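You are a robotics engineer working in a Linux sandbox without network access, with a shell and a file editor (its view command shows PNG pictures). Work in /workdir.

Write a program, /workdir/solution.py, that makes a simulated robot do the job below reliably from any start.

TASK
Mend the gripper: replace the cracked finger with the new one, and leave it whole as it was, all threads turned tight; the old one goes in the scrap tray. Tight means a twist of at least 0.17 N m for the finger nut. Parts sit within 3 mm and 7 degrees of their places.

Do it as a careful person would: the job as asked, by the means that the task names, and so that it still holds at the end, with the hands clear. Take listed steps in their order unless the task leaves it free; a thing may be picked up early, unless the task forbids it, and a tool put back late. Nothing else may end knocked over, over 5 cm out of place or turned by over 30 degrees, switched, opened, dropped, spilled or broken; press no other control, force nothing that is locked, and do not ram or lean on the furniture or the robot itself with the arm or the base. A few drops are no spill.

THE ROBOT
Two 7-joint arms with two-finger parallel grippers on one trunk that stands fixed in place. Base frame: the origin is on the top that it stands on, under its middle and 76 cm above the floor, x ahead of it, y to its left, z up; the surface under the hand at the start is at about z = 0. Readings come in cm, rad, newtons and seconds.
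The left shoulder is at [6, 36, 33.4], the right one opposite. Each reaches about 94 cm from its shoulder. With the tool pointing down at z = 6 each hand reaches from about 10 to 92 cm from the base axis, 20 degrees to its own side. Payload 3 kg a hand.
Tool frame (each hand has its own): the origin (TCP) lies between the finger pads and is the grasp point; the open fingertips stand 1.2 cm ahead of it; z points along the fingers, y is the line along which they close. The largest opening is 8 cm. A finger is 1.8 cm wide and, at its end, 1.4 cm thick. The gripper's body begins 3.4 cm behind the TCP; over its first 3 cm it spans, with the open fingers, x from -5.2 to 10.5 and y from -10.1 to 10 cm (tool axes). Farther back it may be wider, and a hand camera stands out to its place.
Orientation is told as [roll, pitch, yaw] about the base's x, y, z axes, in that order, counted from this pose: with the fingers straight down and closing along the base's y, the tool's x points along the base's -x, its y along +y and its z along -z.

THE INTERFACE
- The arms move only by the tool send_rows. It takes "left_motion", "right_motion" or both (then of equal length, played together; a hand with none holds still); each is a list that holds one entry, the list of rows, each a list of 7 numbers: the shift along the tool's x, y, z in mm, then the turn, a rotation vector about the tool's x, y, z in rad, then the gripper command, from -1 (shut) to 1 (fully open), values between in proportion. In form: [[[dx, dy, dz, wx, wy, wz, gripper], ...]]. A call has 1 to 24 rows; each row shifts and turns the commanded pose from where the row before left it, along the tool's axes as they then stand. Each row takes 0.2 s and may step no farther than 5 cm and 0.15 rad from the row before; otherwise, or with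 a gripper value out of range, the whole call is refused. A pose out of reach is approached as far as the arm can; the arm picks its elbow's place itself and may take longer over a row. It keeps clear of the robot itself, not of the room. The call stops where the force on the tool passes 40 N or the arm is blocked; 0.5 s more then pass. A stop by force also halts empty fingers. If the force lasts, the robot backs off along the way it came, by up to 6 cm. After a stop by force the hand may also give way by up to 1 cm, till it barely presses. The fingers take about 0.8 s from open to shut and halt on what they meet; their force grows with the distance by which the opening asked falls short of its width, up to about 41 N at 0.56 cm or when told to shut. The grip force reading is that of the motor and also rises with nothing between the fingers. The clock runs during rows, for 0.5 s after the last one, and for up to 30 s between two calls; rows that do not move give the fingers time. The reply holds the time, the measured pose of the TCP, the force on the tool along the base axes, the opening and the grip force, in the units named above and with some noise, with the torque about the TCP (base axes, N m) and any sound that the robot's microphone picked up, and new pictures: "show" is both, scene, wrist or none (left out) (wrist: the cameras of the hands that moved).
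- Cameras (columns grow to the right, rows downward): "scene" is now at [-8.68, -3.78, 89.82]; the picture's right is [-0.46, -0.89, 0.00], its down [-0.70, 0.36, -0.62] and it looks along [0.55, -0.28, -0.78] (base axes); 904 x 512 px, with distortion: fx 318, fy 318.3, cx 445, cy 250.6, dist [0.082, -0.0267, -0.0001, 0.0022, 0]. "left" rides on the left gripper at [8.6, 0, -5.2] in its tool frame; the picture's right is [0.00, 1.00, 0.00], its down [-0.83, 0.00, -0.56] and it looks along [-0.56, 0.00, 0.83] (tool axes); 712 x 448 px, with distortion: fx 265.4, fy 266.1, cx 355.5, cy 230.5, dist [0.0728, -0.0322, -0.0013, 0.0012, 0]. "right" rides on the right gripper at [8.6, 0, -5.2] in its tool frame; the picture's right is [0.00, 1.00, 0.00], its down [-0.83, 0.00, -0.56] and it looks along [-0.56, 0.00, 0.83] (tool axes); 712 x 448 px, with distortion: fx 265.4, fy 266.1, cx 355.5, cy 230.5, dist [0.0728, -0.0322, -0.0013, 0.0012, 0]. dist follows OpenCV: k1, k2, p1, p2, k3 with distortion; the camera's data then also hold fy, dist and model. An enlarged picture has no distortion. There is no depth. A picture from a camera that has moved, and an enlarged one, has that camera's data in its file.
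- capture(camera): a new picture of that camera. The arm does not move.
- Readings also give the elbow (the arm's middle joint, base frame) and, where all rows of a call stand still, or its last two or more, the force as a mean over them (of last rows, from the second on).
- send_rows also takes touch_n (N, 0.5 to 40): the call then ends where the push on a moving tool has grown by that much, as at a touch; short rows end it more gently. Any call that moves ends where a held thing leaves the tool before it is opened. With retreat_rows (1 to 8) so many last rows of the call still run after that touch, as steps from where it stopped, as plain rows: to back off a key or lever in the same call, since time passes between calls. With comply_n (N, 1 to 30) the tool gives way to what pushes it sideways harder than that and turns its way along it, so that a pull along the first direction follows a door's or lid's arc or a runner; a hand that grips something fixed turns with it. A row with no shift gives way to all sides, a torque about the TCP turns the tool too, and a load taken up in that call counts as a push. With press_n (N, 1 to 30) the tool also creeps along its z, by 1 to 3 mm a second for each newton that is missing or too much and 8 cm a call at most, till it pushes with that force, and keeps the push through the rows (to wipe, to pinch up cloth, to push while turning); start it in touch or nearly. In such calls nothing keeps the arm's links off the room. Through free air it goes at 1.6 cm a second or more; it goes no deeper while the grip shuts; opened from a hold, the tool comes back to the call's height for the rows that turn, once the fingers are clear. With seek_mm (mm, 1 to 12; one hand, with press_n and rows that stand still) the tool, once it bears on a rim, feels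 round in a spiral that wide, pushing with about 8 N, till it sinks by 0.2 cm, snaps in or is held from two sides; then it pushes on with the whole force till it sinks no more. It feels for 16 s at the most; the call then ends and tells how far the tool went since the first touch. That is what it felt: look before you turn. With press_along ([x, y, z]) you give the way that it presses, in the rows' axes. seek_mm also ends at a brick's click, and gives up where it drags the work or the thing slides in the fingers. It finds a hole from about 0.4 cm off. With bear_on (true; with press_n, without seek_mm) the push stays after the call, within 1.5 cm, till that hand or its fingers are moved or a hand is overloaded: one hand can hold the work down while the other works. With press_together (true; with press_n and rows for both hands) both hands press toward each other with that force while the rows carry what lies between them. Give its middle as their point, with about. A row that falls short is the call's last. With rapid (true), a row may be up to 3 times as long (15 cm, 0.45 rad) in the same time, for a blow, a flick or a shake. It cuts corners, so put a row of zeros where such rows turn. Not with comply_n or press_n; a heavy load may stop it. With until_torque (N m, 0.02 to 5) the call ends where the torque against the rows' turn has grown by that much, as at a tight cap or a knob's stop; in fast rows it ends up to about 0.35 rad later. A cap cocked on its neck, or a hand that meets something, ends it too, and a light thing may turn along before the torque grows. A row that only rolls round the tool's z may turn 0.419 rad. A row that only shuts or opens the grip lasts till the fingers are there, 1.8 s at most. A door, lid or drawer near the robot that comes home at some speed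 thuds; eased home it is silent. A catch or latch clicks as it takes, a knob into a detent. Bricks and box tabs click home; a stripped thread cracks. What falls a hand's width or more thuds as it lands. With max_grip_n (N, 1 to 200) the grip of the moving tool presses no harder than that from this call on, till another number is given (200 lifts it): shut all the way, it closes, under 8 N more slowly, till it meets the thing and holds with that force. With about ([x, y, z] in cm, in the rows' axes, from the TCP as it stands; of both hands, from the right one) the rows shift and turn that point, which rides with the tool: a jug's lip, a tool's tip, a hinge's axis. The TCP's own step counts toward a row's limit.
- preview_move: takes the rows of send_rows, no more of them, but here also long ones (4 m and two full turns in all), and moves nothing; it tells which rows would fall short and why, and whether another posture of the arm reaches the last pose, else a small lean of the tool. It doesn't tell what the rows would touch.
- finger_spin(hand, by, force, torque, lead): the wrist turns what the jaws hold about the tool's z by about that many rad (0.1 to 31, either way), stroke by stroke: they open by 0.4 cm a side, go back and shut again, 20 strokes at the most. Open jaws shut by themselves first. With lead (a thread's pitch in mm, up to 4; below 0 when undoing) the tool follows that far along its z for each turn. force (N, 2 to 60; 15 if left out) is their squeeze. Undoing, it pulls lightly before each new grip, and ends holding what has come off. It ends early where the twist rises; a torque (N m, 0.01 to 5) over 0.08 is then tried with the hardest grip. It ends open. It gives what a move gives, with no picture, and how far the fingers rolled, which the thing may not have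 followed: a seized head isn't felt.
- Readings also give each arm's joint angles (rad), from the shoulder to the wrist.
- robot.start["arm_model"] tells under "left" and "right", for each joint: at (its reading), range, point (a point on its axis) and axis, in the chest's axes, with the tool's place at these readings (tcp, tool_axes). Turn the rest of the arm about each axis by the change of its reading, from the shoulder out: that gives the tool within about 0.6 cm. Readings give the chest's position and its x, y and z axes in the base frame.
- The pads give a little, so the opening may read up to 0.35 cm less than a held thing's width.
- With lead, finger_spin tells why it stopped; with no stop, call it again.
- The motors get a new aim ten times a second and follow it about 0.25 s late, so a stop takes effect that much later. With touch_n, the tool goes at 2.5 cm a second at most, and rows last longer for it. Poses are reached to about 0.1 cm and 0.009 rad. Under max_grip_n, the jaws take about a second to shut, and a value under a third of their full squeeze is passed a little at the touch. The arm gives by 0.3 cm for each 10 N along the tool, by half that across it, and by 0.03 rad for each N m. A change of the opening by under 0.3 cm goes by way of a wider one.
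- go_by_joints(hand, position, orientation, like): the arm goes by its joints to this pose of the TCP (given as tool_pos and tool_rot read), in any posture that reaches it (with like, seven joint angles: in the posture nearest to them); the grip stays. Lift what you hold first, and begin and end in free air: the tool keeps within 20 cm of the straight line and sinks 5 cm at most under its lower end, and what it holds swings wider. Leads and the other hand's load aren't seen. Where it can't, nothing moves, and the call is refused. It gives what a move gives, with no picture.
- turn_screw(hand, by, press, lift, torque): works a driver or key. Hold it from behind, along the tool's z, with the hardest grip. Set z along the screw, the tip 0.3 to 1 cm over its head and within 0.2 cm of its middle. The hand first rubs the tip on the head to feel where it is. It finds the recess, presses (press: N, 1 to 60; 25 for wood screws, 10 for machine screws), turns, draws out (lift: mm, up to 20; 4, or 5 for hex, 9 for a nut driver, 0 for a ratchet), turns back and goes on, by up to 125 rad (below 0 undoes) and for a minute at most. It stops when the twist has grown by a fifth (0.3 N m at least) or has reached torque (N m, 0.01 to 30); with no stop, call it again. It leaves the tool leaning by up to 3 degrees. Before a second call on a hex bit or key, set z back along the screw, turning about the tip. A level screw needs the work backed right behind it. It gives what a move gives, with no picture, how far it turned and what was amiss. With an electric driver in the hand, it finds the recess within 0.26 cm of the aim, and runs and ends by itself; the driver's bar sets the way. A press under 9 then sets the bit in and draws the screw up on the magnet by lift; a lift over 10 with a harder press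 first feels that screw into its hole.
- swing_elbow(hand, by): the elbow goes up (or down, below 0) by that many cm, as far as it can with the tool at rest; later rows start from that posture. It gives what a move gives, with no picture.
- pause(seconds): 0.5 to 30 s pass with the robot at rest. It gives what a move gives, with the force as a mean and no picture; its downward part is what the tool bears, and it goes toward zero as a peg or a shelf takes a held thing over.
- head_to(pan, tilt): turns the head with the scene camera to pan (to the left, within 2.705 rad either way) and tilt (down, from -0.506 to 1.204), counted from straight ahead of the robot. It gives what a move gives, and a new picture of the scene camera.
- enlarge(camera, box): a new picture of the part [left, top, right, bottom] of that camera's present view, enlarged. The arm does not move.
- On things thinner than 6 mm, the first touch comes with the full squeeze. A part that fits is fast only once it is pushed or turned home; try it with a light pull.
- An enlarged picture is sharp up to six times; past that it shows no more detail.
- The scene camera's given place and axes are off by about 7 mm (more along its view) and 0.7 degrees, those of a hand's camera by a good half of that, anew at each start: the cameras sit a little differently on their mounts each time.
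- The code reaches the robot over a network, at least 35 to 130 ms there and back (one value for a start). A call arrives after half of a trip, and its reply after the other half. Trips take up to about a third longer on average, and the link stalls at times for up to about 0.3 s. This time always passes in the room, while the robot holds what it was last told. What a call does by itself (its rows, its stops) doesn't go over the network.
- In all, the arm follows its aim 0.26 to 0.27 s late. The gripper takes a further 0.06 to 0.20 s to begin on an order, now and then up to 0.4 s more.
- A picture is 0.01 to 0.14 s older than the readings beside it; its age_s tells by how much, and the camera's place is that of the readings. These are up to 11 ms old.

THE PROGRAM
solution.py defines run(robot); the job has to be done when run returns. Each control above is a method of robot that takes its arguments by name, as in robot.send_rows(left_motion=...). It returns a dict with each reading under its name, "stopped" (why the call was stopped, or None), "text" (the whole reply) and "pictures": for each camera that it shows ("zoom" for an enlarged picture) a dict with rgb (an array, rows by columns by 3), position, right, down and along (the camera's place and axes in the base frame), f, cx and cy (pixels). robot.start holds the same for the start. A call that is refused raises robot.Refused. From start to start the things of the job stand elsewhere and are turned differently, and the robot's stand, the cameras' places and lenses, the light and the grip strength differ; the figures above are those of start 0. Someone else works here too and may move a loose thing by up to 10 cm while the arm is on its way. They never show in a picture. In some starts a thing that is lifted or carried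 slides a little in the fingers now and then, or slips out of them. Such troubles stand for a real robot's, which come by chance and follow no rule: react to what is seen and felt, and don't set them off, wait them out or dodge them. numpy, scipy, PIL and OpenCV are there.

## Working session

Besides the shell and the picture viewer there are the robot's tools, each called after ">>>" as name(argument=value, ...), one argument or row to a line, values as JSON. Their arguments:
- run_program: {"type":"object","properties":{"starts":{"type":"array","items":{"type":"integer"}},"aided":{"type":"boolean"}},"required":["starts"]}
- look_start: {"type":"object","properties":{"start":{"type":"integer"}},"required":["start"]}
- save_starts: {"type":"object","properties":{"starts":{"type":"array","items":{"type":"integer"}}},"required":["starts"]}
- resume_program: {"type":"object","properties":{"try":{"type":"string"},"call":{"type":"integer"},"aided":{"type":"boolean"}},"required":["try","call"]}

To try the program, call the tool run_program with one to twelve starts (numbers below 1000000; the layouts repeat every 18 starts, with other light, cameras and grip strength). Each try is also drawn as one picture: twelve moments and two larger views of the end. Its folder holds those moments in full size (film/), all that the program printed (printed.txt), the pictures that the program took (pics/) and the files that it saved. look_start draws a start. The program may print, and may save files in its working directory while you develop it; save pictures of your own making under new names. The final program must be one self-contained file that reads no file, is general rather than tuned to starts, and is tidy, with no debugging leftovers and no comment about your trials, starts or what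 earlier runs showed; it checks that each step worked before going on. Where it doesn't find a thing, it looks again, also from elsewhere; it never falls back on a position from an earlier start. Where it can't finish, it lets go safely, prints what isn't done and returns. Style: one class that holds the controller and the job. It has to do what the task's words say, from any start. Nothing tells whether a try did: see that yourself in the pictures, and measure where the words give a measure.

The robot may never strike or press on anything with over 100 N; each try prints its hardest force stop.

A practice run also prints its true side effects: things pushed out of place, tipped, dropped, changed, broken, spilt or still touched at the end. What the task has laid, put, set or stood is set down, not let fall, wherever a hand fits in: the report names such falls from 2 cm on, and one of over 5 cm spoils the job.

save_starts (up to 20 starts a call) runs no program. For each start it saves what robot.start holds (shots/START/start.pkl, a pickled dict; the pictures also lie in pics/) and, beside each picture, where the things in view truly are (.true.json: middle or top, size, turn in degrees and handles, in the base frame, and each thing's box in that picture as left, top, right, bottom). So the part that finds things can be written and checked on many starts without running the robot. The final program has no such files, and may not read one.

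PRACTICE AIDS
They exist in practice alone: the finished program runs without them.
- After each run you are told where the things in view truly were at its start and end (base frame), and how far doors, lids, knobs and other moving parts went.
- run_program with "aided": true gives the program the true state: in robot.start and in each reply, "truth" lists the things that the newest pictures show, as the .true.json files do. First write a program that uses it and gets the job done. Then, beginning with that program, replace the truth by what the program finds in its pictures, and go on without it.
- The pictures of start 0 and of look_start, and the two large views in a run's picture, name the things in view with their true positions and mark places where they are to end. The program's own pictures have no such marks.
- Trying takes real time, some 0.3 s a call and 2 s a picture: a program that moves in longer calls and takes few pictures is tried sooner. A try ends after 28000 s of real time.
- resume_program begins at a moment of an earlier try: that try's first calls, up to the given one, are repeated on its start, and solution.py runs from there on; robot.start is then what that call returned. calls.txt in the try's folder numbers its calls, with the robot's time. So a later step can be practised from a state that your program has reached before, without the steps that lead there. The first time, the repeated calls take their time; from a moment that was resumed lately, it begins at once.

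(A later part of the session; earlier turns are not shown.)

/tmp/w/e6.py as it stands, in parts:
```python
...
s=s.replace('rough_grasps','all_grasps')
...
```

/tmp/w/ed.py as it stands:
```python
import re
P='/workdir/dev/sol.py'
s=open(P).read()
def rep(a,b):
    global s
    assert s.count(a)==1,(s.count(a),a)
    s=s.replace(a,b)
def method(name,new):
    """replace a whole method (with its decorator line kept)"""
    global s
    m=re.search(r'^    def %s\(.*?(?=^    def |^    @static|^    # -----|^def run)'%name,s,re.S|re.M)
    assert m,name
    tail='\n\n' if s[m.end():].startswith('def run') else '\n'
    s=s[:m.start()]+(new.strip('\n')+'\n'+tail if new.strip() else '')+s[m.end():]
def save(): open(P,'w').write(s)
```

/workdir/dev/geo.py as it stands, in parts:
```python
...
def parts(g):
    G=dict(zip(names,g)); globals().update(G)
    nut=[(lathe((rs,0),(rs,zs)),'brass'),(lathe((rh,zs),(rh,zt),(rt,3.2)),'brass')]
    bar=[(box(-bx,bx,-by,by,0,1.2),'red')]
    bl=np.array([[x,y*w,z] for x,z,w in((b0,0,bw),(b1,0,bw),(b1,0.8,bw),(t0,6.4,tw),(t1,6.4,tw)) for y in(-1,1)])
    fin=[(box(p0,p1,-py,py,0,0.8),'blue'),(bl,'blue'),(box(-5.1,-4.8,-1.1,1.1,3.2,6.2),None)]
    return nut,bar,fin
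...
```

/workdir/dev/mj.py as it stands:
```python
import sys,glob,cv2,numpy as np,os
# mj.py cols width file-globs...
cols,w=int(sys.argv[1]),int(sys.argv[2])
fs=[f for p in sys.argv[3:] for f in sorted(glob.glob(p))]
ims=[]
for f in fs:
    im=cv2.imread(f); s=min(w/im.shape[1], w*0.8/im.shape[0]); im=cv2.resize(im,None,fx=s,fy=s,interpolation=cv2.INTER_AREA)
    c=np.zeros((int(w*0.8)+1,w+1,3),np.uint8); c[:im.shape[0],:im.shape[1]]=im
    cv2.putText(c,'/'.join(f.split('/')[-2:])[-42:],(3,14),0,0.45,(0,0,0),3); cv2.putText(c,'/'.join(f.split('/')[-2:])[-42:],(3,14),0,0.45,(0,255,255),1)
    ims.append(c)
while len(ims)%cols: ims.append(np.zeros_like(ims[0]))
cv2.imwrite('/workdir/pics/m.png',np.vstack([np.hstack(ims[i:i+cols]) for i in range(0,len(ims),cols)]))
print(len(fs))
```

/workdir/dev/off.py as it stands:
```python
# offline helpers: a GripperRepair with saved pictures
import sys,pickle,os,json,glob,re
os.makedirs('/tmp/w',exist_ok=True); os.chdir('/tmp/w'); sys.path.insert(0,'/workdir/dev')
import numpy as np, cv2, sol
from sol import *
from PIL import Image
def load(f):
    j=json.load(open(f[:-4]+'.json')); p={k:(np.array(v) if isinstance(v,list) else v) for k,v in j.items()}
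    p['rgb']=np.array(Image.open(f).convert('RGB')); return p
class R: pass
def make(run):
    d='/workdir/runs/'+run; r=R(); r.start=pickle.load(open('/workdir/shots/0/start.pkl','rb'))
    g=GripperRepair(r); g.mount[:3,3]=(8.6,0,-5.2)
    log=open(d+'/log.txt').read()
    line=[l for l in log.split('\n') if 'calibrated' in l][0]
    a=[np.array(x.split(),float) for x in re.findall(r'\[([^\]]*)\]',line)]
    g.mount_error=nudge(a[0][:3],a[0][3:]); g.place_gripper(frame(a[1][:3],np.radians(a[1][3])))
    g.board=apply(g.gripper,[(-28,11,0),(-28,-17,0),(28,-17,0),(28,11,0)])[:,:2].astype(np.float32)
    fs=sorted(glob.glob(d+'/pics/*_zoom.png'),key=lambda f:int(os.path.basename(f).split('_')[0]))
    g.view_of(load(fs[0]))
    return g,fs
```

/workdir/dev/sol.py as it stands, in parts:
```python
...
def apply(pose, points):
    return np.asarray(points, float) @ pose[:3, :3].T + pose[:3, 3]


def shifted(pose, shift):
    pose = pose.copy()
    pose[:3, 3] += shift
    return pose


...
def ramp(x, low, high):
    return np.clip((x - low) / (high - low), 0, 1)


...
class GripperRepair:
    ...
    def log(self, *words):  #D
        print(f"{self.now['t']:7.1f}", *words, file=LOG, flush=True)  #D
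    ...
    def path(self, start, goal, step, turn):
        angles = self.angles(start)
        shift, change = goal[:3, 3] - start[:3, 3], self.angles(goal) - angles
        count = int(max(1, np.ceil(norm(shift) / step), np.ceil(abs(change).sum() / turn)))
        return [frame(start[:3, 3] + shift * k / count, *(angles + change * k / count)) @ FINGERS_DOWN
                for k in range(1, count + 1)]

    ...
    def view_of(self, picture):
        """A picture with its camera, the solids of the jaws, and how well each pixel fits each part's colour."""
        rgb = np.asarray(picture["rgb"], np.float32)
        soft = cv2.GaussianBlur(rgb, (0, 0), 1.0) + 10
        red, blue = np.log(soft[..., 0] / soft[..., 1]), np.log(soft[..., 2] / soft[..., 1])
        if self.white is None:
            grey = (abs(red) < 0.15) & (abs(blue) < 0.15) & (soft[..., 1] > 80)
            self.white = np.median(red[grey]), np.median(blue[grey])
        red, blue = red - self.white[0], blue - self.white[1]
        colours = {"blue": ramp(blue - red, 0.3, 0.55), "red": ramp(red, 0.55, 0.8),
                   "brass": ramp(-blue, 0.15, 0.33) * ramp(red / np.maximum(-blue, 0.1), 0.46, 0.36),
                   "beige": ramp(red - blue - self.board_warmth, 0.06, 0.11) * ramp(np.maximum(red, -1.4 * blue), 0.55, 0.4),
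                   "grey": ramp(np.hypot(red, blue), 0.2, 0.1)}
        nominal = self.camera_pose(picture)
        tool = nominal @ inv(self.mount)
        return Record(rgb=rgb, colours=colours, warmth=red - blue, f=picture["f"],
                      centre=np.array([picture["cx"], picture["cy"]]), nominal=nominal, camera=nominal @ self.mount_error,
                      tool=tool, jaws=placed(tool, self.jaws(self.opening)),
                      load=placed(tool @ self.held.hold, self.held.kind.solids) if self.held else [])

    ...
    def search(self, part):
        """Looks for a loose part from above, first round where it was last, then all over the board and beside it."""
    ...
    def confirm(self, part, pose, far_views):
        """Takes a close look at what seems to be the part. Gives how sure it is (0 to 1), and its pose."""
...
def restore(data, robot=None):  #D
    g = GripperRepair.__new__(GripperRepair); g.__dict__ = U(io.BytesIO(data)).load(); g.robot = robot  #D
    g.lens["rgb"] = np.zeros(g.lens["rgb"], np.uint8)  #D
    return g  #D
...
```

```bash
cd /workdir && sed -n 176,232p runs/024_start113/log.txt | cut -c1-210; echo; sed -n 190,222p runs/024_start114/log.txt | cut -c1-210; echo;  sed -n 224,252p runs/024_start116/log.txt | cut -c1-210
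```

```text
  532.4    fresh new finger [-0.08 -0.03  0.03  0.03  0.    0.  ] 0.93
  532.4 STEP put on the clamp bar
  537.1    shows cracked finger 0.95
  537.1    shows clamp bar 0.78
  537.1    shows finger nut 0.87
  537.1    shows finger nut 0.86
  537.1    shows scrap tray 0.77
  548.5   inspect 1 [-0.009 -0.005 -0.008  0.   ] support 0.91 [-0.07 -0.02 -0.01  0.  ]
  548.5   plan clamp bar 1.51 grasp [ 0.25  0.    1.67  0.   11.46  0.  ] 6.56 tool [  69.1   -17.02    2.53 -179.5    11.81    0.2 ]
  558.1    refine clamp bar [  69.33  -17.03    0.85 -179.55    0.36    0.18] mid [ 69.33 -17.03   1.45] tilt 0 moved [-0.02 -0.01 -0.01  0.   -0.   -0.  ] support 1.0
  562.0       TRUE clamp bar (65.8, -22.7, 1.5, 179.0, 0)
  565.1    approach 3 [ 0.07 -0.06  0.01] q3 0.354
  566.6    shut clamp bar 0.01 17.1 [1.0, 0.3, -0.1]
  568.2 TROUBLE put on the clamp bar the jaws missed the clamp bar
  568.2 STEP put on the clamp bar
  578.0   search clamp bar []
  580.9   search clamp bar [(np.float64(0.88), array([ 65.8, -22.7,   1.5]))]
  590.5    guesses [np.float64(0.88), np.float64(0.8)]
  590.5    refine clamp bar [ 65.16 -22.7    2.02 176.46  89.09 177.41] mid [ 65.76 -22.71   2.01] tilt 91 moved [ 0.04  0.03  0.19  0.    0.02 -0.02] support 0.69
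  590.5    shows clamp bar 0.89
  590.5    shows clamp bar 0.81
  590.5    refine clamp bar [ 65.6  -22.78   1.38  -0.24  17.22 -10.95] mid [ 65.78 -22.67   1.94] tilt 20 moved [ 0.04 -0.04  0.06 -0.03  0.05  0.04] support 0.39
  590.5    shows clamp bar 0.84
  590.5    shows clamp bar 0.72
  590.5    confirm clamp bar 0.75
  590.5   FOUND clamp bar loose [ 65.76 -22.71   2.01] [ 65.16 -22.7    2.02 176.46  89.09 177.41]
  602.8   inspect 1 [-0.002  0.009  0.01  -0.002] support 0.91 [-0.07 -0.02  0.01  0.  ]
  602.8   plan clamp bar 5.54 grasp [ -0.85   0.     1.66   0.   -60.16   0.  ] 6.56 tool [ 72.11 -13.1    2.49  90.8   30.75   0.05]
  602.8   plan clamp bar 5.83 grasp [ -0.85   0.     1.66   0.   -60.16   0.  ] 6.56 tool [ 72.88 -14.91   2.52 -44.25  28.93  -0.05]
  602.8   plan clamp bar 5.44 grasp [ -0.85   0.     1.66   0.   -60.16   0.  ] 6.56 tool [ 72.11 -13.13   2.52  90.75  28.93  -0.05]
  602.8   plan clamp bar 5.15 grasp [ -0.85   0.     1.66   0.   -60.16   0.  ] 6.56 tool [ 67.52 -14.24   2.52   0.75  28.93  -0.05]
  602.8   plan clamp bar 5.18 grasp [ -0.85   0.     1.66   0.   -60.16   0.  ] 6.56 tool [ 67.55 -14.24   2.49   0.8   30.75   0.05]
  602.8   plan clamp bar 5.04 grasp [ -0.85   0.     1.78   0.   -45.84   0.  ] 6.56 tool [ 68.08 -28.13   2.52 -89.26  43.26  -0.06]
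  602.8   plan clamp bar 5.19 grasp [ -0.85   0.     1.78   0.   -45.84   0.  ] 6.56 tool [ 68.9  -27.78   2.52 -44.26  43.26  -0.06]
  602.8   plan clamp bar 5.67 grasp [ -0.85   0.     1.66   0.   -60.16   0.  ] 6.56 tool [ 69.11 -26.95   2.52   0.75  28.93  -0.05]
  602.8   plan clamp bar 1.63 grasp [ -0.78  -2.51   0.8  105.57  26.74 -83.67] None tool [ 65.93 -25.23   2.79 116.46 -14.32   0.  ]
  616.4    refine clamp bar [ 65.24 -22.89   2.01 177.16  88.99 176.59] mid [ 65.84 -22.88   2.  ] tilt 91 moved [ 0.08 -0.17 -0.01  0.    0.    0.03] support 0.39
  616.4 TROUBLE put on the clamp bar the clamp bar is no longer where it was
  616.4 STEP put on the clamp bar
  623.1   search clamp bar []
  626.4   search clamp bar [(np.float64(0.86), array([ 65.8, -22.7,   1.6]))]
  635.4    guesses [np.float64(0.89), np.float64(0.77)]
  635.4    refine clamp bar [ 65.16 -22.68   1.98 177.24  87.92 178.2 ] mid [ 65.76 -22.69   1.95] tilt 92 moved [ 0.03  0.03  0.14  0.    0.04 -0.02] support 0.84
  635.4    shows clamp bar 0.89
  635.4    shows clamp bar 0.86
  635.4    refine clamp bar [ 65.75 -22.7    0.87  -0.93  -0.47  -0.04] mid [ 65.75 -22.7    1.47] tilt 0 moved [ 0.02  0.02 -0.37 -0.   -0.01 -0.02] support 0.57
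  635.4    shows clamp bar 0.79
  635.4    shows clamp bar 0.77
  635.4    confirm clamp bar 0.85
  635.4   FOUND clamp bar loose [ 65.76 -22.69   1.95] [ 65.16 -22.68   1.98 177.24  87.92 178.2 ]
  647.7   inspect 1 [-0.01  -0.004 -0.006  0.002] support 0.92 [-0.06 -0.03  0.01  0.  ]
  647.7   plan clamp bar 5.61 grasp [ -0.85   0.     1.66   0.   -60.16   0.  ] 6.56 tool [ 72.1  -13.07   2.47  90.88  31.92   0.08]
  647.7   plan clamp bar 5.76 grasp [ -0.85   0.     1.66   0.   -60.16   0.  ] 6.56 tool [ 72.85 -14.88   2.55 -44.19  27.76  -0.07]
  647.7   plan clamp bar 5.37 grasp [ -0.85   0.     1.66   0.   -60.16   0.  ] 6.56 tool [ 72.1  -13.13   2.55  90.81  27.76  -0.07]
  647.7   plan clamp bar 5.1 grasp [ 0.85  0.    1.66  0.   60.16  0.  ] 6.56 tool [  67.49  -14.23    2.55 -179.19  -27.76    0.07]
  647.7   plan clamp bar 5.2 grasp [ -0.85   0.     1.66   0.   -60.16   0.  ] 6.56 tool [ 67.55 -14.24   2.47   0.88  31.92   0.08]
  647.7   plan clamp bar 4.93 grasp [ -0.85   0.     1.78   0.   -45.84   0.  ] 6.56 tool [ 68.09 -28.1    2.55 -89.22  42.08  -0.09]

  577.1    shows clamp bar 0.78
  577.1    shows finger nut 0.85
  577.1    shows finger nut 0.84
  577.1    shows scrap tray 0.77
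  588.5   inspect 1 [-0.001 -0.002 -0.008 -0.01 ] support 0.93 [-0.04 -0.05 -0.01  0.  ]
  588.5   plan clamp bar 1.4 grasp [ 0.25  0.    1.8   0.   28.65  0.  ] 6.56 tool [ 59.8  -35.82   2.68 -44.45  28.92   0.1 ]
  592.9    refine clamp bar [ 59.64 -35.67   0.89 -44.45   0.26   0.07] mid [ 59.64 -35.67   1.49] tilt 0 moved [ 0.02 -0.02  0.01 -0.    0.    0.  ] support 0.6
  596.6       TRUE clamp bar (63.9, -27.9, 1.5, -42.0, 0)
  599.8    approach 3 [-0.03  0.   -0.04] q3 -0.124
  601.5    shut clamp bar 0.0 15.0 [-0.2, 0.1, 0.2]
  602.9 TROUBLE put on the clamp bar the jaws missed the clamp bar
  602.9 STEP put on the clamp bar
  616.3   search clamp bar []
  619.2   search clamp bar [(np.float64(0.81), array([ 63.9, -27.9,   1.7]))]
  628.5    guesses [np.float64(0.82), np.float64(0.8)]
  628.5    refine clamp bar [ 64.11 -28.15   1.3  137.46  49.91  -0.35] mid [ 63.77 -27.84   1.68] tilt 50 moved [-0.06  0.05 -0.08  0.08  0.12 -0.03] support 0.7
  628.5    shows clamp bar 0.9
  628.5    shows clamp bar 0.76
  628.5    refine clamp bar [ 63.89 -27.94   0.88 137.69   1.09  -0.22] mid [ 63.88 -27.93   1.48] tilt 1 moved [ 0.03 -0.03 -0.28 -0.01 -0.02 -0.03] support 0.94
  628.5    shows clamp bar 0.77
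  628.5    shows clamp bar 0.87
  628.5    confirm clamp bar 0.86
  628.5   FOUND clamp bar loose [ 63.88 -27.93   1.48] [ 63.89 -27.94   0.88 137.69   1.09  -0.22]
  641.3   inspect 1 [-0.004  0.012  0.008 -0.   ] support 0.92 [-0.04 -0.06  0.01  0.  ]
  641.3   plan clamp bar 2.46 grasp [ -0.25   0.     1.8    0.   -28.65   0.  ] 6.56 tool [ 64.04 -28.09   2.68 137.81 -27.55  -0.25]
  646.5    refine clamp bar [ 63.85 -27.95   0.85 137.59   1.24  -0.23] mid [ 63.84 -27.95   1.45] tilt 1 moved [-0.04 -0.02 -0.03 -0.   -0.   -0.  ] support 1.0
  653.6    approach 3 [ 0.06 -0.   -0.1 ] q3 -0.024
  655.4    shut clamp bar 6.56 21.0 [-2.1, -0.2, 3.2]
  660.5       TRUE clamp bar (57.4, -20.9, 14.9, 45.0, 1)
  661.5    hold clamp bar [ 0.13 -0.03  0.01 -1.15 -1.37 -1.1 ] support 0.52 w 6.56
  661.5    hold clamp bar [0.07 0.   0.07 0.56 1.45 0.47] support 0.6 w 6.56
  661.5   carry clamp bar goal [  57.28  -20.9    10.39 -134.35    0.      0.  ] tool [  57.4   -20.82   12.25 -135.67  -27.3    -0.49]
  663.5       TRUE clamp bar (57.3, -20.9, 14.4, 44.0, 0)

  739.0    shows cracked finger 0.94
  739.0    shows finger nut 0.91
  739.0    shows scrap tray 0.75
  749.6   inspect 1 [ 0.011 -0.006 -0.007 -0.   ] support 0.84 [-0.02 -0.06 -0.01  0.    0.09 -0.02 -0.01 -0.   -0.   -0.    0.   -0.  ]
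  749.6   plan finger nut 0.03 grasp [0. 0. 3. 0. 0. 0.] 2.3 tool [ 64.03  -6.06   3.79 -42.2    0.1   -0.13]
  753.2    refine finger nut [ 64.06  -6.08   0.81 -36.49   0.11  -0.02] mid [64.06 -6.08  2.61] tilt 0 moved [ 0.03 -0.02  0.02  0.   -0.    0.1 ] support 0.96
  756.4       TRUE finger nut (69.3, -7.3, 2.5, -40.0, 0)
  759.3    approach 3 [ 0.01  0.02 -0.04] q3 -0.103
  761.1    shut finger nut 0.02 0.1 [0.8, -1.0, -0.5]
  762.2 TROUBLE put on the finger nut the jaws missed the finger nut
  762.2 STEP put on the finger nut
  775.0   search finger nut []
  777.6   search finger nut [(np.float64(0.91), array([69.4, -7.4,  3.6]))]
  786.4    guesses [np.float64(0.9), np.float64(0.86), np.float64(0.75), np.float64(0.59)]
  786.4    refine finger nut [ 69.35  -7.43   0.8  -10.92  -0.23  -0.18] mid [69.34 -7.43  2.6 ] tilt 0 moved [ 0.01  0.02 -0.13 -0.   -0.    0.03] support 0.87
  786.4    shows finger nut 0.92
  786.4    shows finger nut 0.9
  786.4    refine finger nut [ 69.3   -7.62   4.99 167.13   1.14 174.07] mid [69.37 -7.44  3.2 ] tilt 174 moved [ 0.04  0.02 -0.24 -0.05 -0.01  0.  ] support 0.5
  786.4    shows finger nut 0.84
  786.4    shows finger nut 0.88
  786.4    refine finger nut [  70.5    -7.07    1.19 -160.22   29.02    1.05] mid [69.67 -7.33  2.77] tilt 29 moved [ 0.18  0.17 -0.59  0.03  0.02  0.06] support 0.5
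  786.4    shows finger nut 0.72
  786.4    shows finger nut 0.88
  786.4    confirm finger nut 0.88
  786.4   FOUND finger nut loose [69.34 -7.43  2.6 ] [ 69.35  -7.43   0.8  -10.92  -0.23  -0.18]
  797.9   inspect 1 [-0.002 -0.004 -0.017 -0.001] support 0.84 [-0.03 -0.05 -0.01  0.    0.08 -0.04 -0.   -0.   -0.   -0.   -0.   -0.  ]
  797.9   plan finger nut 0.03 grasp [0. 0. 3. 0. 0. 0.] 2.3 tool [  69.34   -7.42    3.8  -168.42    0.14    0.26]
  802.2    refine finger nut [  69.35   -7.43    0.79 -162.71    0.03    0.22] mid [69.35 -7.42  2.59] tilt 0 moved [ 0.   0.  -0.   0.   0.   0.1] support 0.95
  809.4    approach 4 [-0.01 -0.04  0.02] q3 0.108
```

```bash
cd /workdir && sed -n 233,290p runs/024_start113/log.txt | cut -c1-200 | grep -v "  plan"; ls runs/024_start113/d0590* runs/024_start113/d0635* runs/024_start114/d0592*; python3 dev/mj.py 3 500 'runs/024_start113/d0590*' 'runs/024_start113/d0635*' 'runs/024_start114/d0592*' 'runs/024_start12/d0445*'
```

```text
  662.1    refine clamp bar [ 65.21 -22.81   1.96 178.06  87.76 178.03] mid [ 65.81 -22.81   1.93] tilt 92 moved [ 0.05 -0.11 -0.02  0.    0.    0.02] support 0.5
  670.2    approach 4 [-0.02 -0.05  0.  ] q3 -0.054
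  671.4       TRUE clamp bar (64.7, -22.8, 1.5, -151.0, 0)
  671.4    shut clamp bar 1.77 22.8 [0.2, -0.7, 0.3]
  675.7       TRUE clamp bar (72.2, -15.5, 9.7, -61.0, 1)
  676.7    hold clamp bar [ 0.17 -0.16 -0.   -3.8  22.15  2.69] support 0.39 w 1.77
  676.7    hold clamp bar [-0.2  -0.21  0.41 -1.95 27.34  0.89] support 0.48 w 1.77
  676.7   carry clamp bar goal [ 72.12 -14.76   1.68 -90.96  87.92 178.2 ] tool [  74.62  -13.91    2.43 -150.96  -14.32    0.  ]
  678.2       TRUE clamp bar (72.2, -15.4, 9.2, -61.0, 1)
  681.9       TRUE clamp bar (72.0, -15.3, 1.9, -61.0, 1)
  683.5       TRUE clamp bar (72.1, -15.3, 1.5, -61.0, 1)
  683.5    .. stopped in row 5 (right hand): the force on the tool changed by as much as was asked; the commanded pose now l [] [-0.6, 1.0, 0.2]
  683.5    set down clamp bar 0.32 [-0.6, 1.0, 0.2]
  687.2    refine clamp bar [ 71.85 -15.32   1.68 -87.71  87.74 170.59] mid [ 71.73 -14.73   1.66] tilt 92 moved [-0.36 -0.56  0.    0.    0.    0.2 ] support 0.14
  692.6   search clamp bar []
  695.5   search clamp bar [(np.float64(0.88), array([ 72. , -15.4,   1.8]))]
  704.3    guesses [np.float64(0.83), np.float64(0.79)]
  704.3    refine clamp bar [  72.3   -15.82    1.74 -156.88   77.97   79.05] mid [ 71.97 -15.32   1.77] tilt 88 moved [-0.15 -0.06 -0.05 -0.06 -0.2   0.08] support 0.63
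  704.3    shows clamp bar 0.88
  704.3    shows clamp bar 0.73
  704.3    refine clamp bar [ 72.06 -15.36   0.92 119.23   0.73  -0.21] mid [ 72.06 -15.36   1.52] tilt 1 moved [ 0.04 -0.03 -0.28 -0.01 -0.01 -0.01] support 0.88
  704.3    shows clamp bar 0.76
  704.3    shows clamp bar 0.86
  704.3    confirm clamp bar 0.82
  704.3   FOUND clamp bar loose [ 72.06 -15.36   1.52] [ 72.06 -15.36   0.92 119.23   0.73  -0.21]
  709.5    refine clamp bar [ 72.01 -15.32   0.9  -60.59  -0.6    0.14] mid [ 72.01 -15.32   1.49] tilt 1 moved [-0.05  0.04 -0.03  0.    0.    0.  ] support 1.0
  716.6    approach 3 [-0.09 -0.04 -0.06] q3 -0.469
  718.2    shut clamp bar 6.51 22.7 [0.3, 0.1, -0.3]
  723.2       TRUE clamp bar (57.3, -20.9, 14.9, 45.0, 1)
  724.3    hold clamp bar [-0.06  0.02  0.13  0.74  1.94  0.14] support 1.0 w 6.51
  724.3   carry clamp bar goal [ 57.23 -20.9   10.37  45.91   0.     0.  ] tool [ 57.39 -20.77  12.18  46.65   9.52   0.26]
  725.6       TRUE clamp bar (57.3, -20.9, 14.5, 46.0, 2)
  729.9       TRUE clamp bar (57.3, -21.0, 13.7, 46.0, 2)
  732.0    approach 5 [0.06 0.03 0.01] q3 -0.44
  736.5       TRUE clamp bar (57.3, -20.8, 11.1, 46.0, 1)
  736.5    .. stopped in row 20 (right hand): the force on the tool changed by as much as was asked; the commanded pose now  [] [0.6, -0.1, -0.3]
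  736.5    slide_on clamp bar [0. 0.] left 0.08 of 2.4 [0.6, -0.1, -0.3] [0.03 0.04]
  751.5   inspect 1 [ 0.006  0.003 -0.004 -0.002] support 0.85 [-0.06 -0.04  0.    0.    0.04  0.03  0.04  0.01]
  751.5    fresh clamp bar [0.04 0.03 0.04 0.46 0.   0.  ] 0.74
  751.5 STEP put on the finger nut
  757.0    shows cracked finger 0.92
  757.0    shows finger nut 0.89
  757.0    shows finger nut 0.86
  757.0    shows scrap tray 0.76
  768.5   inspect 1 [ 0.01   0.005 -0.02   0.   ] support 0.85 [-0.07 -0.03  0.    0.    0.04  0.03 -0.    0.01]
  772.3    refine finger nut [ 65.4   -7.53   0.82 -37.41   0.06  -0.15] mid [65.4  -7.52  2.62] tilt 0 moved [-0.02  0.02  0.01  0.   -0.    0.11] support 0.97
  778.9    approach 3 [0.07 0.02 0.06] q3 -0.382
  779.9    shut finger nut 2.29 23.0 [-0.1, 0.7, -0.4]
  783.3       TRUE finger nut (58.8, -22.4, 16.7, -49.0, 1)
  784.3    hold finger nut [-0.06 -0.04 -0.04 -0.01 -0.14 -0.11] support 0.84 w 2.29
  784.3   carry finger nut goal [ 58.88 -22.49  12.24 -44.17   0.     0.  ] tool [ 58.87 -22.42  15.2  -44.18   0.14  -0.11]
  787.1       TRUE finger nut (58.8, -22.5, 15.6, -49.0, 1)
  789.2       TRUE finger nut (58.9, -22.4, 14.8, -49.0, 1)ls: cannot access 'runs/024_start113/d0590*': No such file or directory
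ls: cannot access 'runs/024_start113/d0635*': No such file or directory
ls: cannot access 'runs/024_start114/d0592*': No such file or directory
Traceback (most recent call last):
  File "/workdir/dev/mj.py", line 12, in <module>
    cv2.imwrite('/workdir/pics/m.png',np.vstack([np.hstack(ims[i:i+cols]) for i in range(0,len(ims),cols)]))
                                      ~~~~~~~~~^^^^^^^^^^^^^^^^^^^^^^^^^^^^^^^^^^^^^^^^^^^^^^^^^^^^^^^^^^^^
ValueError: need at least one array to concatenate
```

View /workdir/pics/m.png

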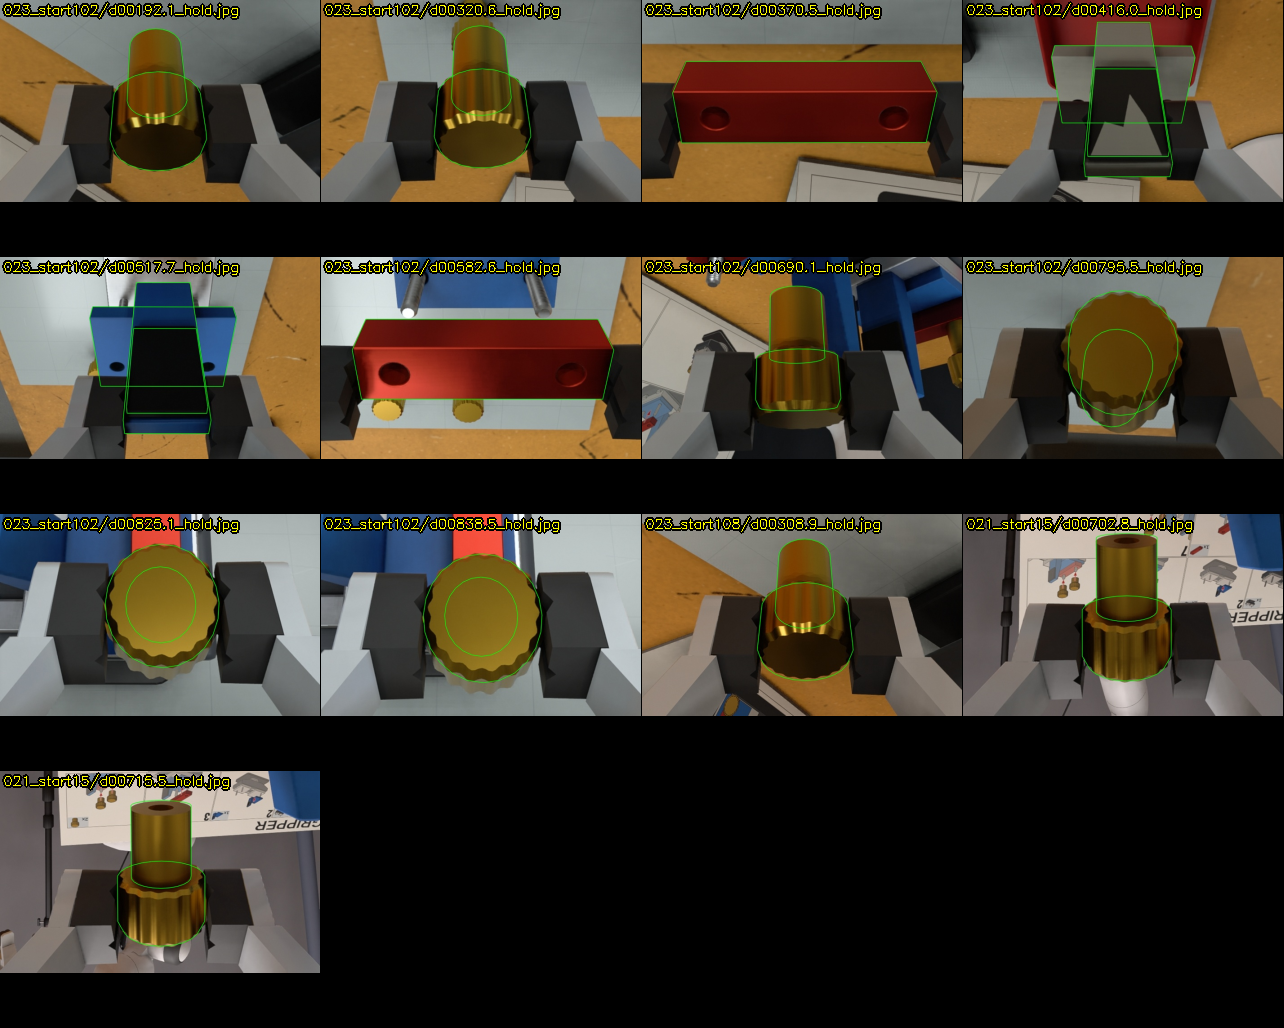

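```bash
cd /workdir && python3 dev/mj.py 3 430 'runs/024_start113/d00590*' 'runs/024_start113/d00635*' 'runs/024_start113/d00662*' 'runs/024_start114/d00592*' 'runs/024_start114/d00628*' 'runs/024_start12/d00445*'
```

```text
9
```

View /workdir/pics/m.png

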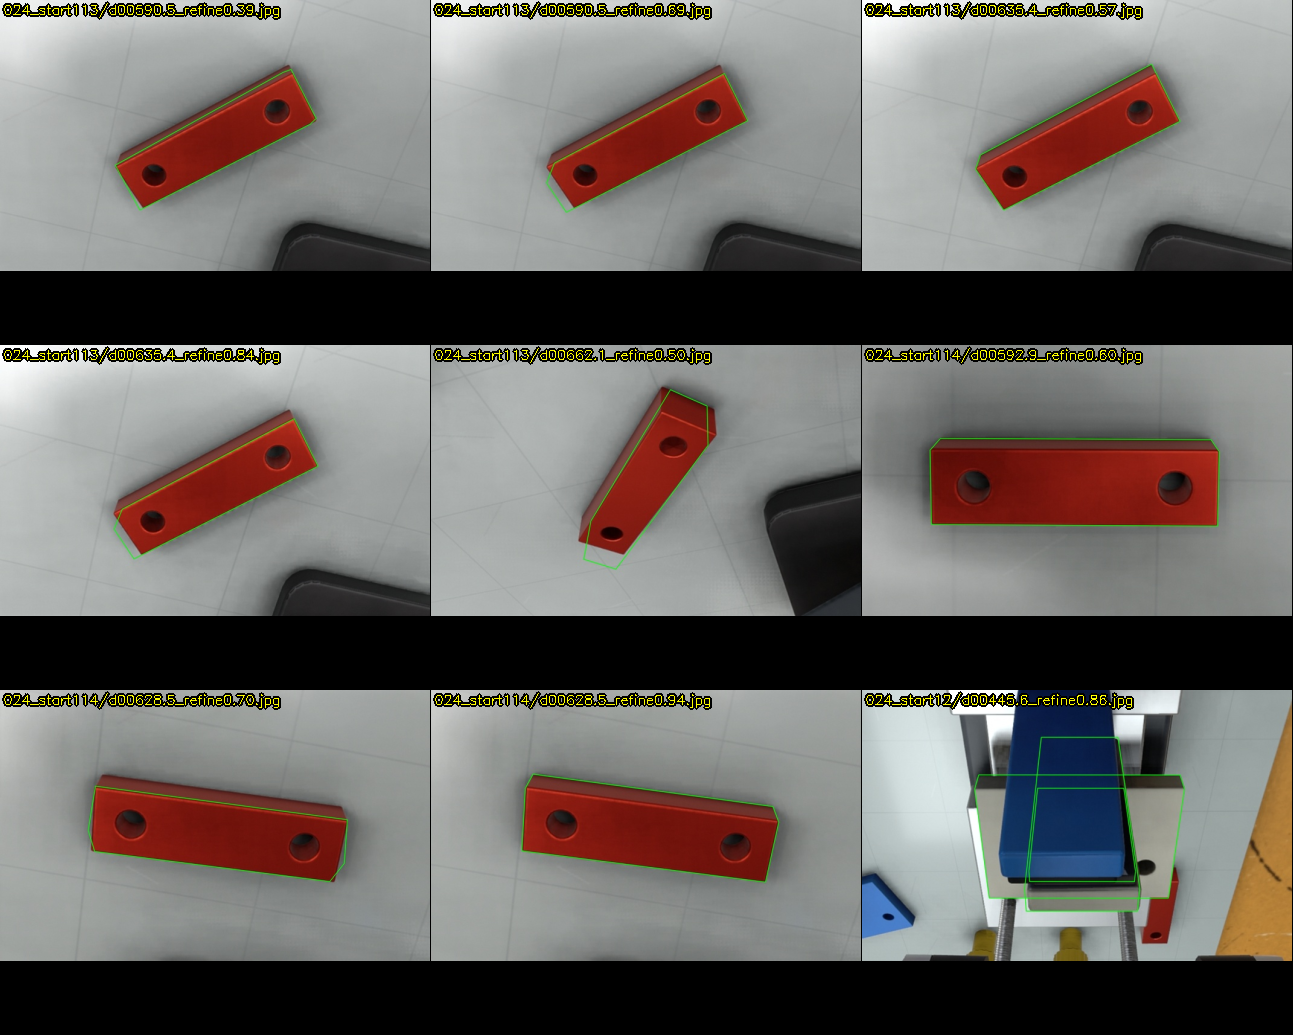

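```bash
cd /tmp/w && cat > t9.py <<'E'
import sys; sys.path.insert(0,'/workdir/dev')
from off import *
GripperRepair.log=lambda self,*a: None
ims=[]
for run in sorted(glob.glob('/workdir/runs/02[134]_start*')):
    run=os.path.basename(run)
    try: g,fs=make(run)
    except Exception as e: print(run,e); continue
    p=load(fs[0]); rgb=p['rgb'].astype(np.float32)
    soft=cv2.GaussianBlur(rgb,(0,0),1.0)+10
    red,blue=np.log(soft[...,0]/soft[...,1])-g.white[0],np.log(soft[...,2]/soft[...,1])-g.white[1]
    hard=red>0.67; m=red-abs(blue)
    warm=(blue<-0.2)&(red>0.1)&~hard
    print(run,'warm share %.2f'%warm.mean(),'red',np.percentile(red[warm],[50,95]).round(2),'m',np.percentile(m[warm],[50,95,99]).round(2),'soft-only share %.4f'%((m>0.22)&~hard).mean())
E
python3 t9.py
```

```text
021_start0 warm share 0.26 red [0.33 0.36] m [-0.37 -0.13 -0.04] soft-only share 0.0034
021_start10 warm share 0.26 red [0.33 0.35] m [-0.36 -0.13 -0.04] soft-only share 0.0036
021_start11 warm share 0.24 red [0.33 0.36] m [-0.36 -0.13 -0.05] soft-only share 0.0030
021_start12 warm share 0.26 red [0.33 0.35] m [-0.35 -0.13 -0.04] soft-only share 0.0034
021_start15 warm share 0.27 red [0.33 0.35] m [-0.32 -0.12 -0.04] soft-only share 0.0037
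021_start16 warm share 0.24 red [0.33 0.35] m [-0.35 -0.12 -0.05] soft-only share 0.0033
021_start17 warm share 0.26 red [0.33 0.36] m [-0.35 -0.12 -0.03] soft-only share 0.0037
021_start3 warm share 0.28 red [0.33 0.36] m [-0.37 -0.13 -0.04] soft-only share 0.0034
021_start6 warm share 0.28 red [0.33 0.35] m [-0.38 -0.14 -0.04] soft-only share 0.0033
021_start7 warm share 0.29 red [0.33 0.35] m [-0.36 -0.13 -0.04] soft-only share 0.0036
021_start8 warm share 0.27 red [0.33 0.36] m [-0.33 -0.11 -0.03] soft-only share 0.0041
021_start9 warm share 0.26 red [0.33 0.36] m [-0.39 -0.13 -0.04] soft-only share 0.0031
023_start100 warm share 0.26 red [0.33 0.36] m [-0.36 -0.14 -0.05] soft-only share 0.0032
023_start101 warm share 0.25 red [0.33 0.35] m [-0.34 -0.12 -0.04] soft-only share 0.0037
023_start102 warm share 0.26 red [0.33 0.35] m [-0.35 -0.13 -0.04] soft-only share 0.0034
023_start103 warm share 0.28 red [0.33 0.36] m [-0.33 -0.13 -0.05] soft-only share 0.0037
023_start104 warm share 0.26 red [0.33 0.35] m [-0.33 -0.13 -0.05] soft-only share 0.0035
023_start105 warm share 0.27 red [0.33 0.35] m [-0.36 -0.13 -0.04] soft-only share 0.0033
023_start106 warm share 0.23 red [0.33 0.35] m [-0.43 -0.12 -0.05] soft-only share 0.0030
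023_start107 warm share 0.26 red [0.33 0.36] m [-0.35 -0.12 -0.04] soft-only share 0.0034
023_start108 warm share 0.27 red [0.33 0.36] m [-0.39 -0.13 -0.04] soft-only share 0.0032
023_start109 warm share 0.26 red [0.33 0.36] m [-0.35 -0.13 -0.05] soft-only share 0.0035
023_start110 warm share 0.24 red [0.34 0.36] m [-0.39 -0.12 -0.04] soft-only share 0.0030
023_start7 warm share 0.29 red [0.33 0.35] m [-0.35 -0.13 -0.04] soft-only share 0.0037
024_start111 warm share 0.28 red [0.33 0.35] m [-0.34 -0.13 -0.04] soft-only share 0.0035
024_start112 warm share 0.27 red [0.33 0.35] m [-0.34 -0.13 -0.04] soft-only share 0.0037
024_start113 warm share 0.28 red [0.33 0.35] m [-0.33 -0.13 -0.04] soft-only share 0.0038
024_start114 warm share 0.27 red [0.33 0.36] m [-0.37 -0.13 -0.04] soft-only share 0.0034
024_start115 warm share 0.29 red [0.33 0.35] m [-0.33 -0.11 -0.03] soft-only share 0.0041
024_start116 warm share 0.27 red [0.33 0.35] m [-0.35 -0.13 -0.05] soft-only share 0.0035
024_start117 warm share 0.27 red [0.33 0.36] m [-0.38 -0.12 -0.03] soft-only share 0.0032
024_start118 warm share 0.26 red [0.33 0.36] m [-0.35 -0.12 -0.04] soft-only share 0.0033
024_start119 warm share 0.26 red [0.33 0.36] m [-0.35 -0.13 -0.04] soft-only share 0.0033
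024_start12 warm share 0.26 red [0.33 0.35] m [-0.35 -0.13 -0.05] soft-only share 0.0034
024_start120 warm share 0.27 red [0.33 0.35] m [-0.33 -0.11 -0.04] soft-only share 0.0035
024_start7 warm share 0.29 red [0.33 0.35] m [-0.35 -0.13 -0.04] soft-only share 0.0037
```

```bash
cd /tmp/w && grep -n enlarge /workdir/runs/024_start113/calls.txt | sed -n 40,50p; ls /workdir/runs/024_start113/pics | sed -n 80,100p; cat /workdir/runs/024_start113/pics/$(ls /workdir/runs/024_start113/pics | grep json | sed -n 50p)
```

```text
253:253 448.1 s enlarge
260:260 459.0 s enlarge
266:266 474.7 s enlarge
269:269 476.9 s enlarge
273:273 482.1 s enlarge
276:276 485.1 s enlarge
279:279 488.1 s enlarge
282:282 492.8 s enlarge
290:290 504.7 s enlarge
305:305 526.4 s enlarge
308:308 529.5 s enlarge
245_zoom.png
249_zoom.json
249_zoom.png
262_zoom.json
262_zoom.png
269_zoom.json
269_zoom.png
273_zoom.json
273_zoom.png
277_zoom.json
277_zoom.png
280_zoom.json
280_zoom.png
283_zoom.json
283_zoom.png
294_zoom.json
294_zoom.png
301_zoom.json
301_zoom.png
308_zoom.json
308_zoom.png
{"position": [55.13, -28.57, 45.9], "right": [-0.7093, -0.7049, -0.0027], "down": [-0.7049, 0.7093, -0.0001], "along": [0.002, 0.0019, -1.0], "f": 510.9, "cx": 357.7, "cy": 220.4, "age_s": 0.033}
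```

```bash
cd /tmp/w && cat > t10.py <<'E'
# replays every close look (confirm) of the runs
import sys,time; sys.path.insert(0,'/workdir/dev')
from off import *
GripperRepair.log=lambda self,*a: None
GripperRepair.draw=lambda self,*a: None
def events(run):
    d='/workdir/runs/'+run
    times=[float(l.split()[1]) for l in open(d+'/calls.txt') if 'enlarge' in l]
    fs=sorted(glob.glob(d+'/pics/*_zoom.png'),key=lambda f:int(os.path.basename(f).split('_')[0]))
    if len(fs)!=len(times): print(run,'mismatch',len(fs),len(times)); return
    L=open(d+'/log.txt').read().split('\n'); states=sorted(glob.glob(d+'/state*.pkl'))
    for i,l in enumerate(L):
        if ' FOUND ' in l and 'confirm' in L[i-1]:
            t=float(l.split()[0]); name=re.search(r'FOUND (.*?) (loose|mounted)',l).group(1)
            mid=np.array(re.search(r'\[([^\]]*)\]',l).group(1).split(),float)
            k=max(j for j,x in enumerate(times) if x<=t+0.06)
            st=[s for s in states if float(s[-11:-4])<=t][-1]
            truths=[eval(x.split(name)[1]) for x in L[:i] if 'TRUE '+name in x]
            truths=[x for x in truths if norm(np.subtract(x[:3],mid))<3]
            yield t,name,mid,fs[k-1:k+1],st,truths[-1] if truths else None
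def replay(ev):
    t,name,mid,fs,st,truth=ev
    g=restore(open(st,'rb').read())
    c=[p for p in g.parts[:5] if p.name==name]
    part=min(c,key=lambda p:(p.state!='lost',norm(p.pose[:3,3]-mid) if p.pose is not None else 0))
    part.state='lost'; g.held=None
    views=[g.view_of(load(f)) for f in fs]
    g.close_views=lambda *a: views
    return g,part,views
if __name__=='__main__':
    for run in sorted(map(os.path.basename,sum((glob.glob('/workdir/runs/'+a) for a in sys.argv[2:]),[]))):
        for ev in events(run):
            if not re.search(sys.argv[1],ev[1]): continue
            if ev[1]=='new finger' and ev[0]<150: continue
            g,part,views=replay(ev)
            sure,pose=g.confirm(part,shifted(np.eye(4),ev[2]-part.kind.middle),[])
            print(run[-8:],ev[0],ev[1],'sure %.2f'%sure,'mid',apply(pose,part.kind.middle).round(2),'tilt %.0f'%np.degrees(np.arccos(pose[2,2])),'truth',ev[5],flush=True)
E
python3 t10.py bar '02[134]_*' | tee bar_old.txt
```

```text
_start12 595.5 clamp bar sure 0.84 mid [ 59.47 -14.22   1.2 ] tilt 93 truth (59.6, -14.3, 1.5, -40.0, 0)
1_start6 397.9 clamp bar sure 0.78 mid [ 57.64 -20.87  10.79] tilt 6 truth (57.5, -21.1, 11.1, 45.0, 0)
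start100 409.7 clamp bar sure 0.83 mid [ 67.82 -21.27   0.94] tilt 3 truth (68.1, -21.5, 1.5, 46.0, 0)
start101 637.6 clamp bar sure 0.76 mid [ 58.09 -38.38   1.99] tilt 89 truth (58.1, -38.3, 1.5, 0.0, 0)
start101 671.7 clamp bar sure 0.79 mid [ 58.1  -38.42   1.45] tilt 2 truth (58.1, -38.3, 1.5, 0.0, 0)
start103 602.4 clamp bar sure 0.88 mid [ 65.36 -23.02   0.76] tilt 17 truth (65.7, -23.1, 1.5, 45.0, 0)
start104 641.4 clamp bar sure 0.82 mid [ 65.18 -30.46   1.21] tilt 5 truth (65.4, -30.7, 1.5, 30.0, 180)
start107 804.7 clamp bar sure 0.82 mid [62.06 -7.04  1.08] tilt 11 truth (62.4, -7.3, 1.5, 90.0, 1)
start110 631.8 clamp bar sure 0.86 mid [ 63.16 -20.95   1.86] tilt 60 truth (63.3, -21.1, 1.5, -100.0, 0)
start113 590.5 clamp bar sure 0.83 mid [ 65.49 -22.71   1.2 ] tilt 87 truth (65.8, -22.7, 1.5, 179.0, 0)
start113 635.4 clamp bar sure 0.80 mid [ 65.49 -22.69   1.21] tilt 89 truth (65.8, -22.7, 1.5, 179.0, 0)
start113 704.3 clamp bar sure 0.83 mid [ 72.05 -15.35   1.52] tilt 1 truth (72.1, -15.3, 1.5, -61.0, 1)
start114 628.5 clamp bar sure 0.87 mid [ 63.88 -27.93   1.47] tilt 1 truth (63.9, -27.9, 1.5, -42.0, 0)
```

```bash
cd /workdir && grep -h "FOUND clamp" runs/02[134]_*/log.txt | cut -c1-150; grep -B12 "FOUND clamp" runs/023_start103/log.txt | cut -c1-170
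```

```text
  595.5   FOUND clamp bar loose [ 59.64 -14.36   1.43] [ 59.64 -14.34   0.83 139.31  -1.28  -1.47]
  368.3   FOUND clamp bar loose [ 57.7  -20.99  12.71] [ 57.7  -20.99  12.11  44.72  -0.06   0.15]
  397.9   FOUND clamp bar mounted [ 57.82 -21.08  11.03] [ 57.83 -21.09  10.43  44.46  -0.01  -0.7 ]
  409.7   FOUND clamp bar loose [ 68.   -21.53   1.41] [ 68.01 -21.54   0.81  45.2    0.49  -1.31]
  637.6   FOUND clamp bar loose [ 58.09 -38.38   1.99] [ 57.49 -38.39   1.99   5.99  89.39   5.61]
  671.7   FOUND clamp bar loose [ 58.1  -38.42   1.45] [ 58.08 -38.42   0.85   0.4    2.49   0.04]
  602.4   FOUND clamp bar loose [ 65.72 -23.14   1.55] [ 65.71 -23.15   0.95  45.1    1.57  -0.32]
  641.4   FOUND clamp bar loose [ 65.35 -30.66   1.51] [ 65.33 -30.68   0.91  30.02   2.15  -0.12]
  804.7   FOUND clamp bar loose [62.15 -7.11  1.35] [62.17 -7.01  0.76 90.13 -9.96 -2.33]
  631.8   FOUND clamp bar loose [ 63.23 -21.06   2.13] [ 63.13 -21.     1.54  80.72  -4.8   10.66]
  590.5   FOUND clamp bar loose [ 65.76 -22.71   2.01] [ 65.16 -22.7    2.02 176.46  89.09 177.41]
  635.4   FOUND clamp bar loose [ 65.76 -22.69   1.95] [ 65.16 -22.68   1.98 177.24  87.92 178.2 ]
  704.3   FOUND clamp bar loose [ 72.06 -15.36   1.52] [ 72.06 -15.36   0.92 119.23   0.73  -0.21]
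  628.5   FOUND clamp bar loose [ 63.88 -27.93   1.48] [ 63.89 -27.94   0.88 137.69   1.09  -0.22]
  583.2 TROUBLE put on the clamp bar the clamp bar was dropped on purpose
  583.2 STEP put on the clamp bar
  590.2   search clamp bar []
  593.4   search clamp bar [(np.float64(0.84), array([ 65.8, -23.1,   1.7]))]
  602.4    guesses [np.float64(0.86), np.float64(0.8)]
  602.4    refine clamp bar [  65.47  -23.46    1.47  -56.11   88.81 -100.87] mid [ 65.9  -23.04   1.47] tilt 90 moved [ 0.16  0.09 -0.42 -0.02  0.16 -0.01] support 0.62
  602.4    shows clamp bar 0.71
  602.4    shows clamp bar 0.86
  602.4    refine clamp bar [ 65.71 -23.15   0.95  45.1    1.57  -0.32] mid [ 65.72 -23.14   1.55] tilt 2 moved [ 0.09 -0.11 -0.31 -0.02  0.42 -0.  ] support 0.89
  602.4    shows clamp bar 0.84
  602.4    shows clamp bar 0.79
  602.4    confirm clamp bar 0.84
  602.4   FOUND clamp bar loose [ 65.72 -23.14   1.55] [ 65.71 -23.15   0.95  45.1    1.57  -0.32]
```

```bash
cd /tmp/w && python3 - <<'E'
exec(open('/tmp/w/ed.py').read())
rep('''"red": ramp(red, 0.55, 0.8),''','''"red": ramp(red - abs(blue), 0.14, 0.3),''')
save()
E
python3 t10.py bar '02[134]_*' | tee bar_new.txt
python3 - <<'E'
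from t10 import *
ims=[]
for run,names in (('024_start113','bar'),('023_start103','bar'),('023_start110','bar'),('023_start107','bar'),('023_start108','cracked')):
    ev=[e for e in events(run) if names in e[1]][-1 if names=='cracked' else 0]
    g,part,views=replay(ev)
    row=[]
    for v in views:
        im=v.rgb[...,::-1].astype(np.uint8); m=(v.colours['red']*255).astype(np.uint8)
        row+=[cv2.resize(im,(320,200)),cv2.resize(cv2.cvtColor(m,8),(320,200))]
    ims.append(np.hstack(row))
cv2.imwrite('/workdir/pics/m.png',np.vstack(ims))
E
```

```text
_start12 595.5 clamp bar sure 0.93 mid [ 59.62 -14.35   1.33] tilt 114 truth (59.6, -14.3, 1.5, -40.0, 0)
1_start6 397.9 clamp bar sure 0.94 mid [ 57.81 -21.06  10.93] tilt 1 truth (57.5, -21.1, 11.1, 45.0, 0)
start100 409.7 clamp bar sure 0.96 mid [ 68.03 -21.54   1.35] tilt 2 truth (68.1, -21.5, 1.5, 46.0, 0)
start101 637.6 clamp bar sure 0.92 mid [ 58.1  -38.43   1.47] tilt 0 truth (58.1, -38.3, 1.5, 0.0, 0)
start101 671.7 clamp bar sure 0.93 mid [ 58.11 -38.42   1.44] tilt 2 truth (58.1, -38.3, 1.5, 0.0, 0)
start103 602.4 clamp bar sure 0.96 mid [ 65.7  -23.16   1.41] tilt 2 truth (65.7, -23.1, 1.5, 45.0, 0)
start104 641.4 clamp bar sure 0.95 mid [ 65.34 -30.65   1.48] tilt 2 truth (65.4, -30.7, 1.5, 30.0, 180)
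start107 804.7 clamp bar sure 0.93 mid [62.08 -7.19  1.25] tilt 4 truth (62.4, -7.3, 1.5, 90.0, 1)
start110 631.8 clamp bar sure 0.92 mid [ 63.39 -20.98   1.69] tilt 59 truth (63.3, -21.1, 1.5, -100.0, 0)
start113 590.5 clamp bar sure 0.96 mid [ 65.74 -22.72   1.48] tilt 1 truth (65.8, -22.7, 1.5, 179.0, 0)
start113 635.4 clamp bar sure 0.97 mid [ 65.75 -22.7    1.47] tilt 1 truth (65.8, -22.7, 1.5, 179.0, 0)
start113 704.3 clamp bar sure 0.96 mid [ 72.05 -15.35   1.5 ] tilt 1 truth (72.1, -15.3, 1.5, -61.0, 1)
start114 628.5 clamp bar sure 0.95 mid [ 63.88 -27.93   1.48] tilt 1 truth (63.9, -27.9, 1.5, -42.0, 0)
```

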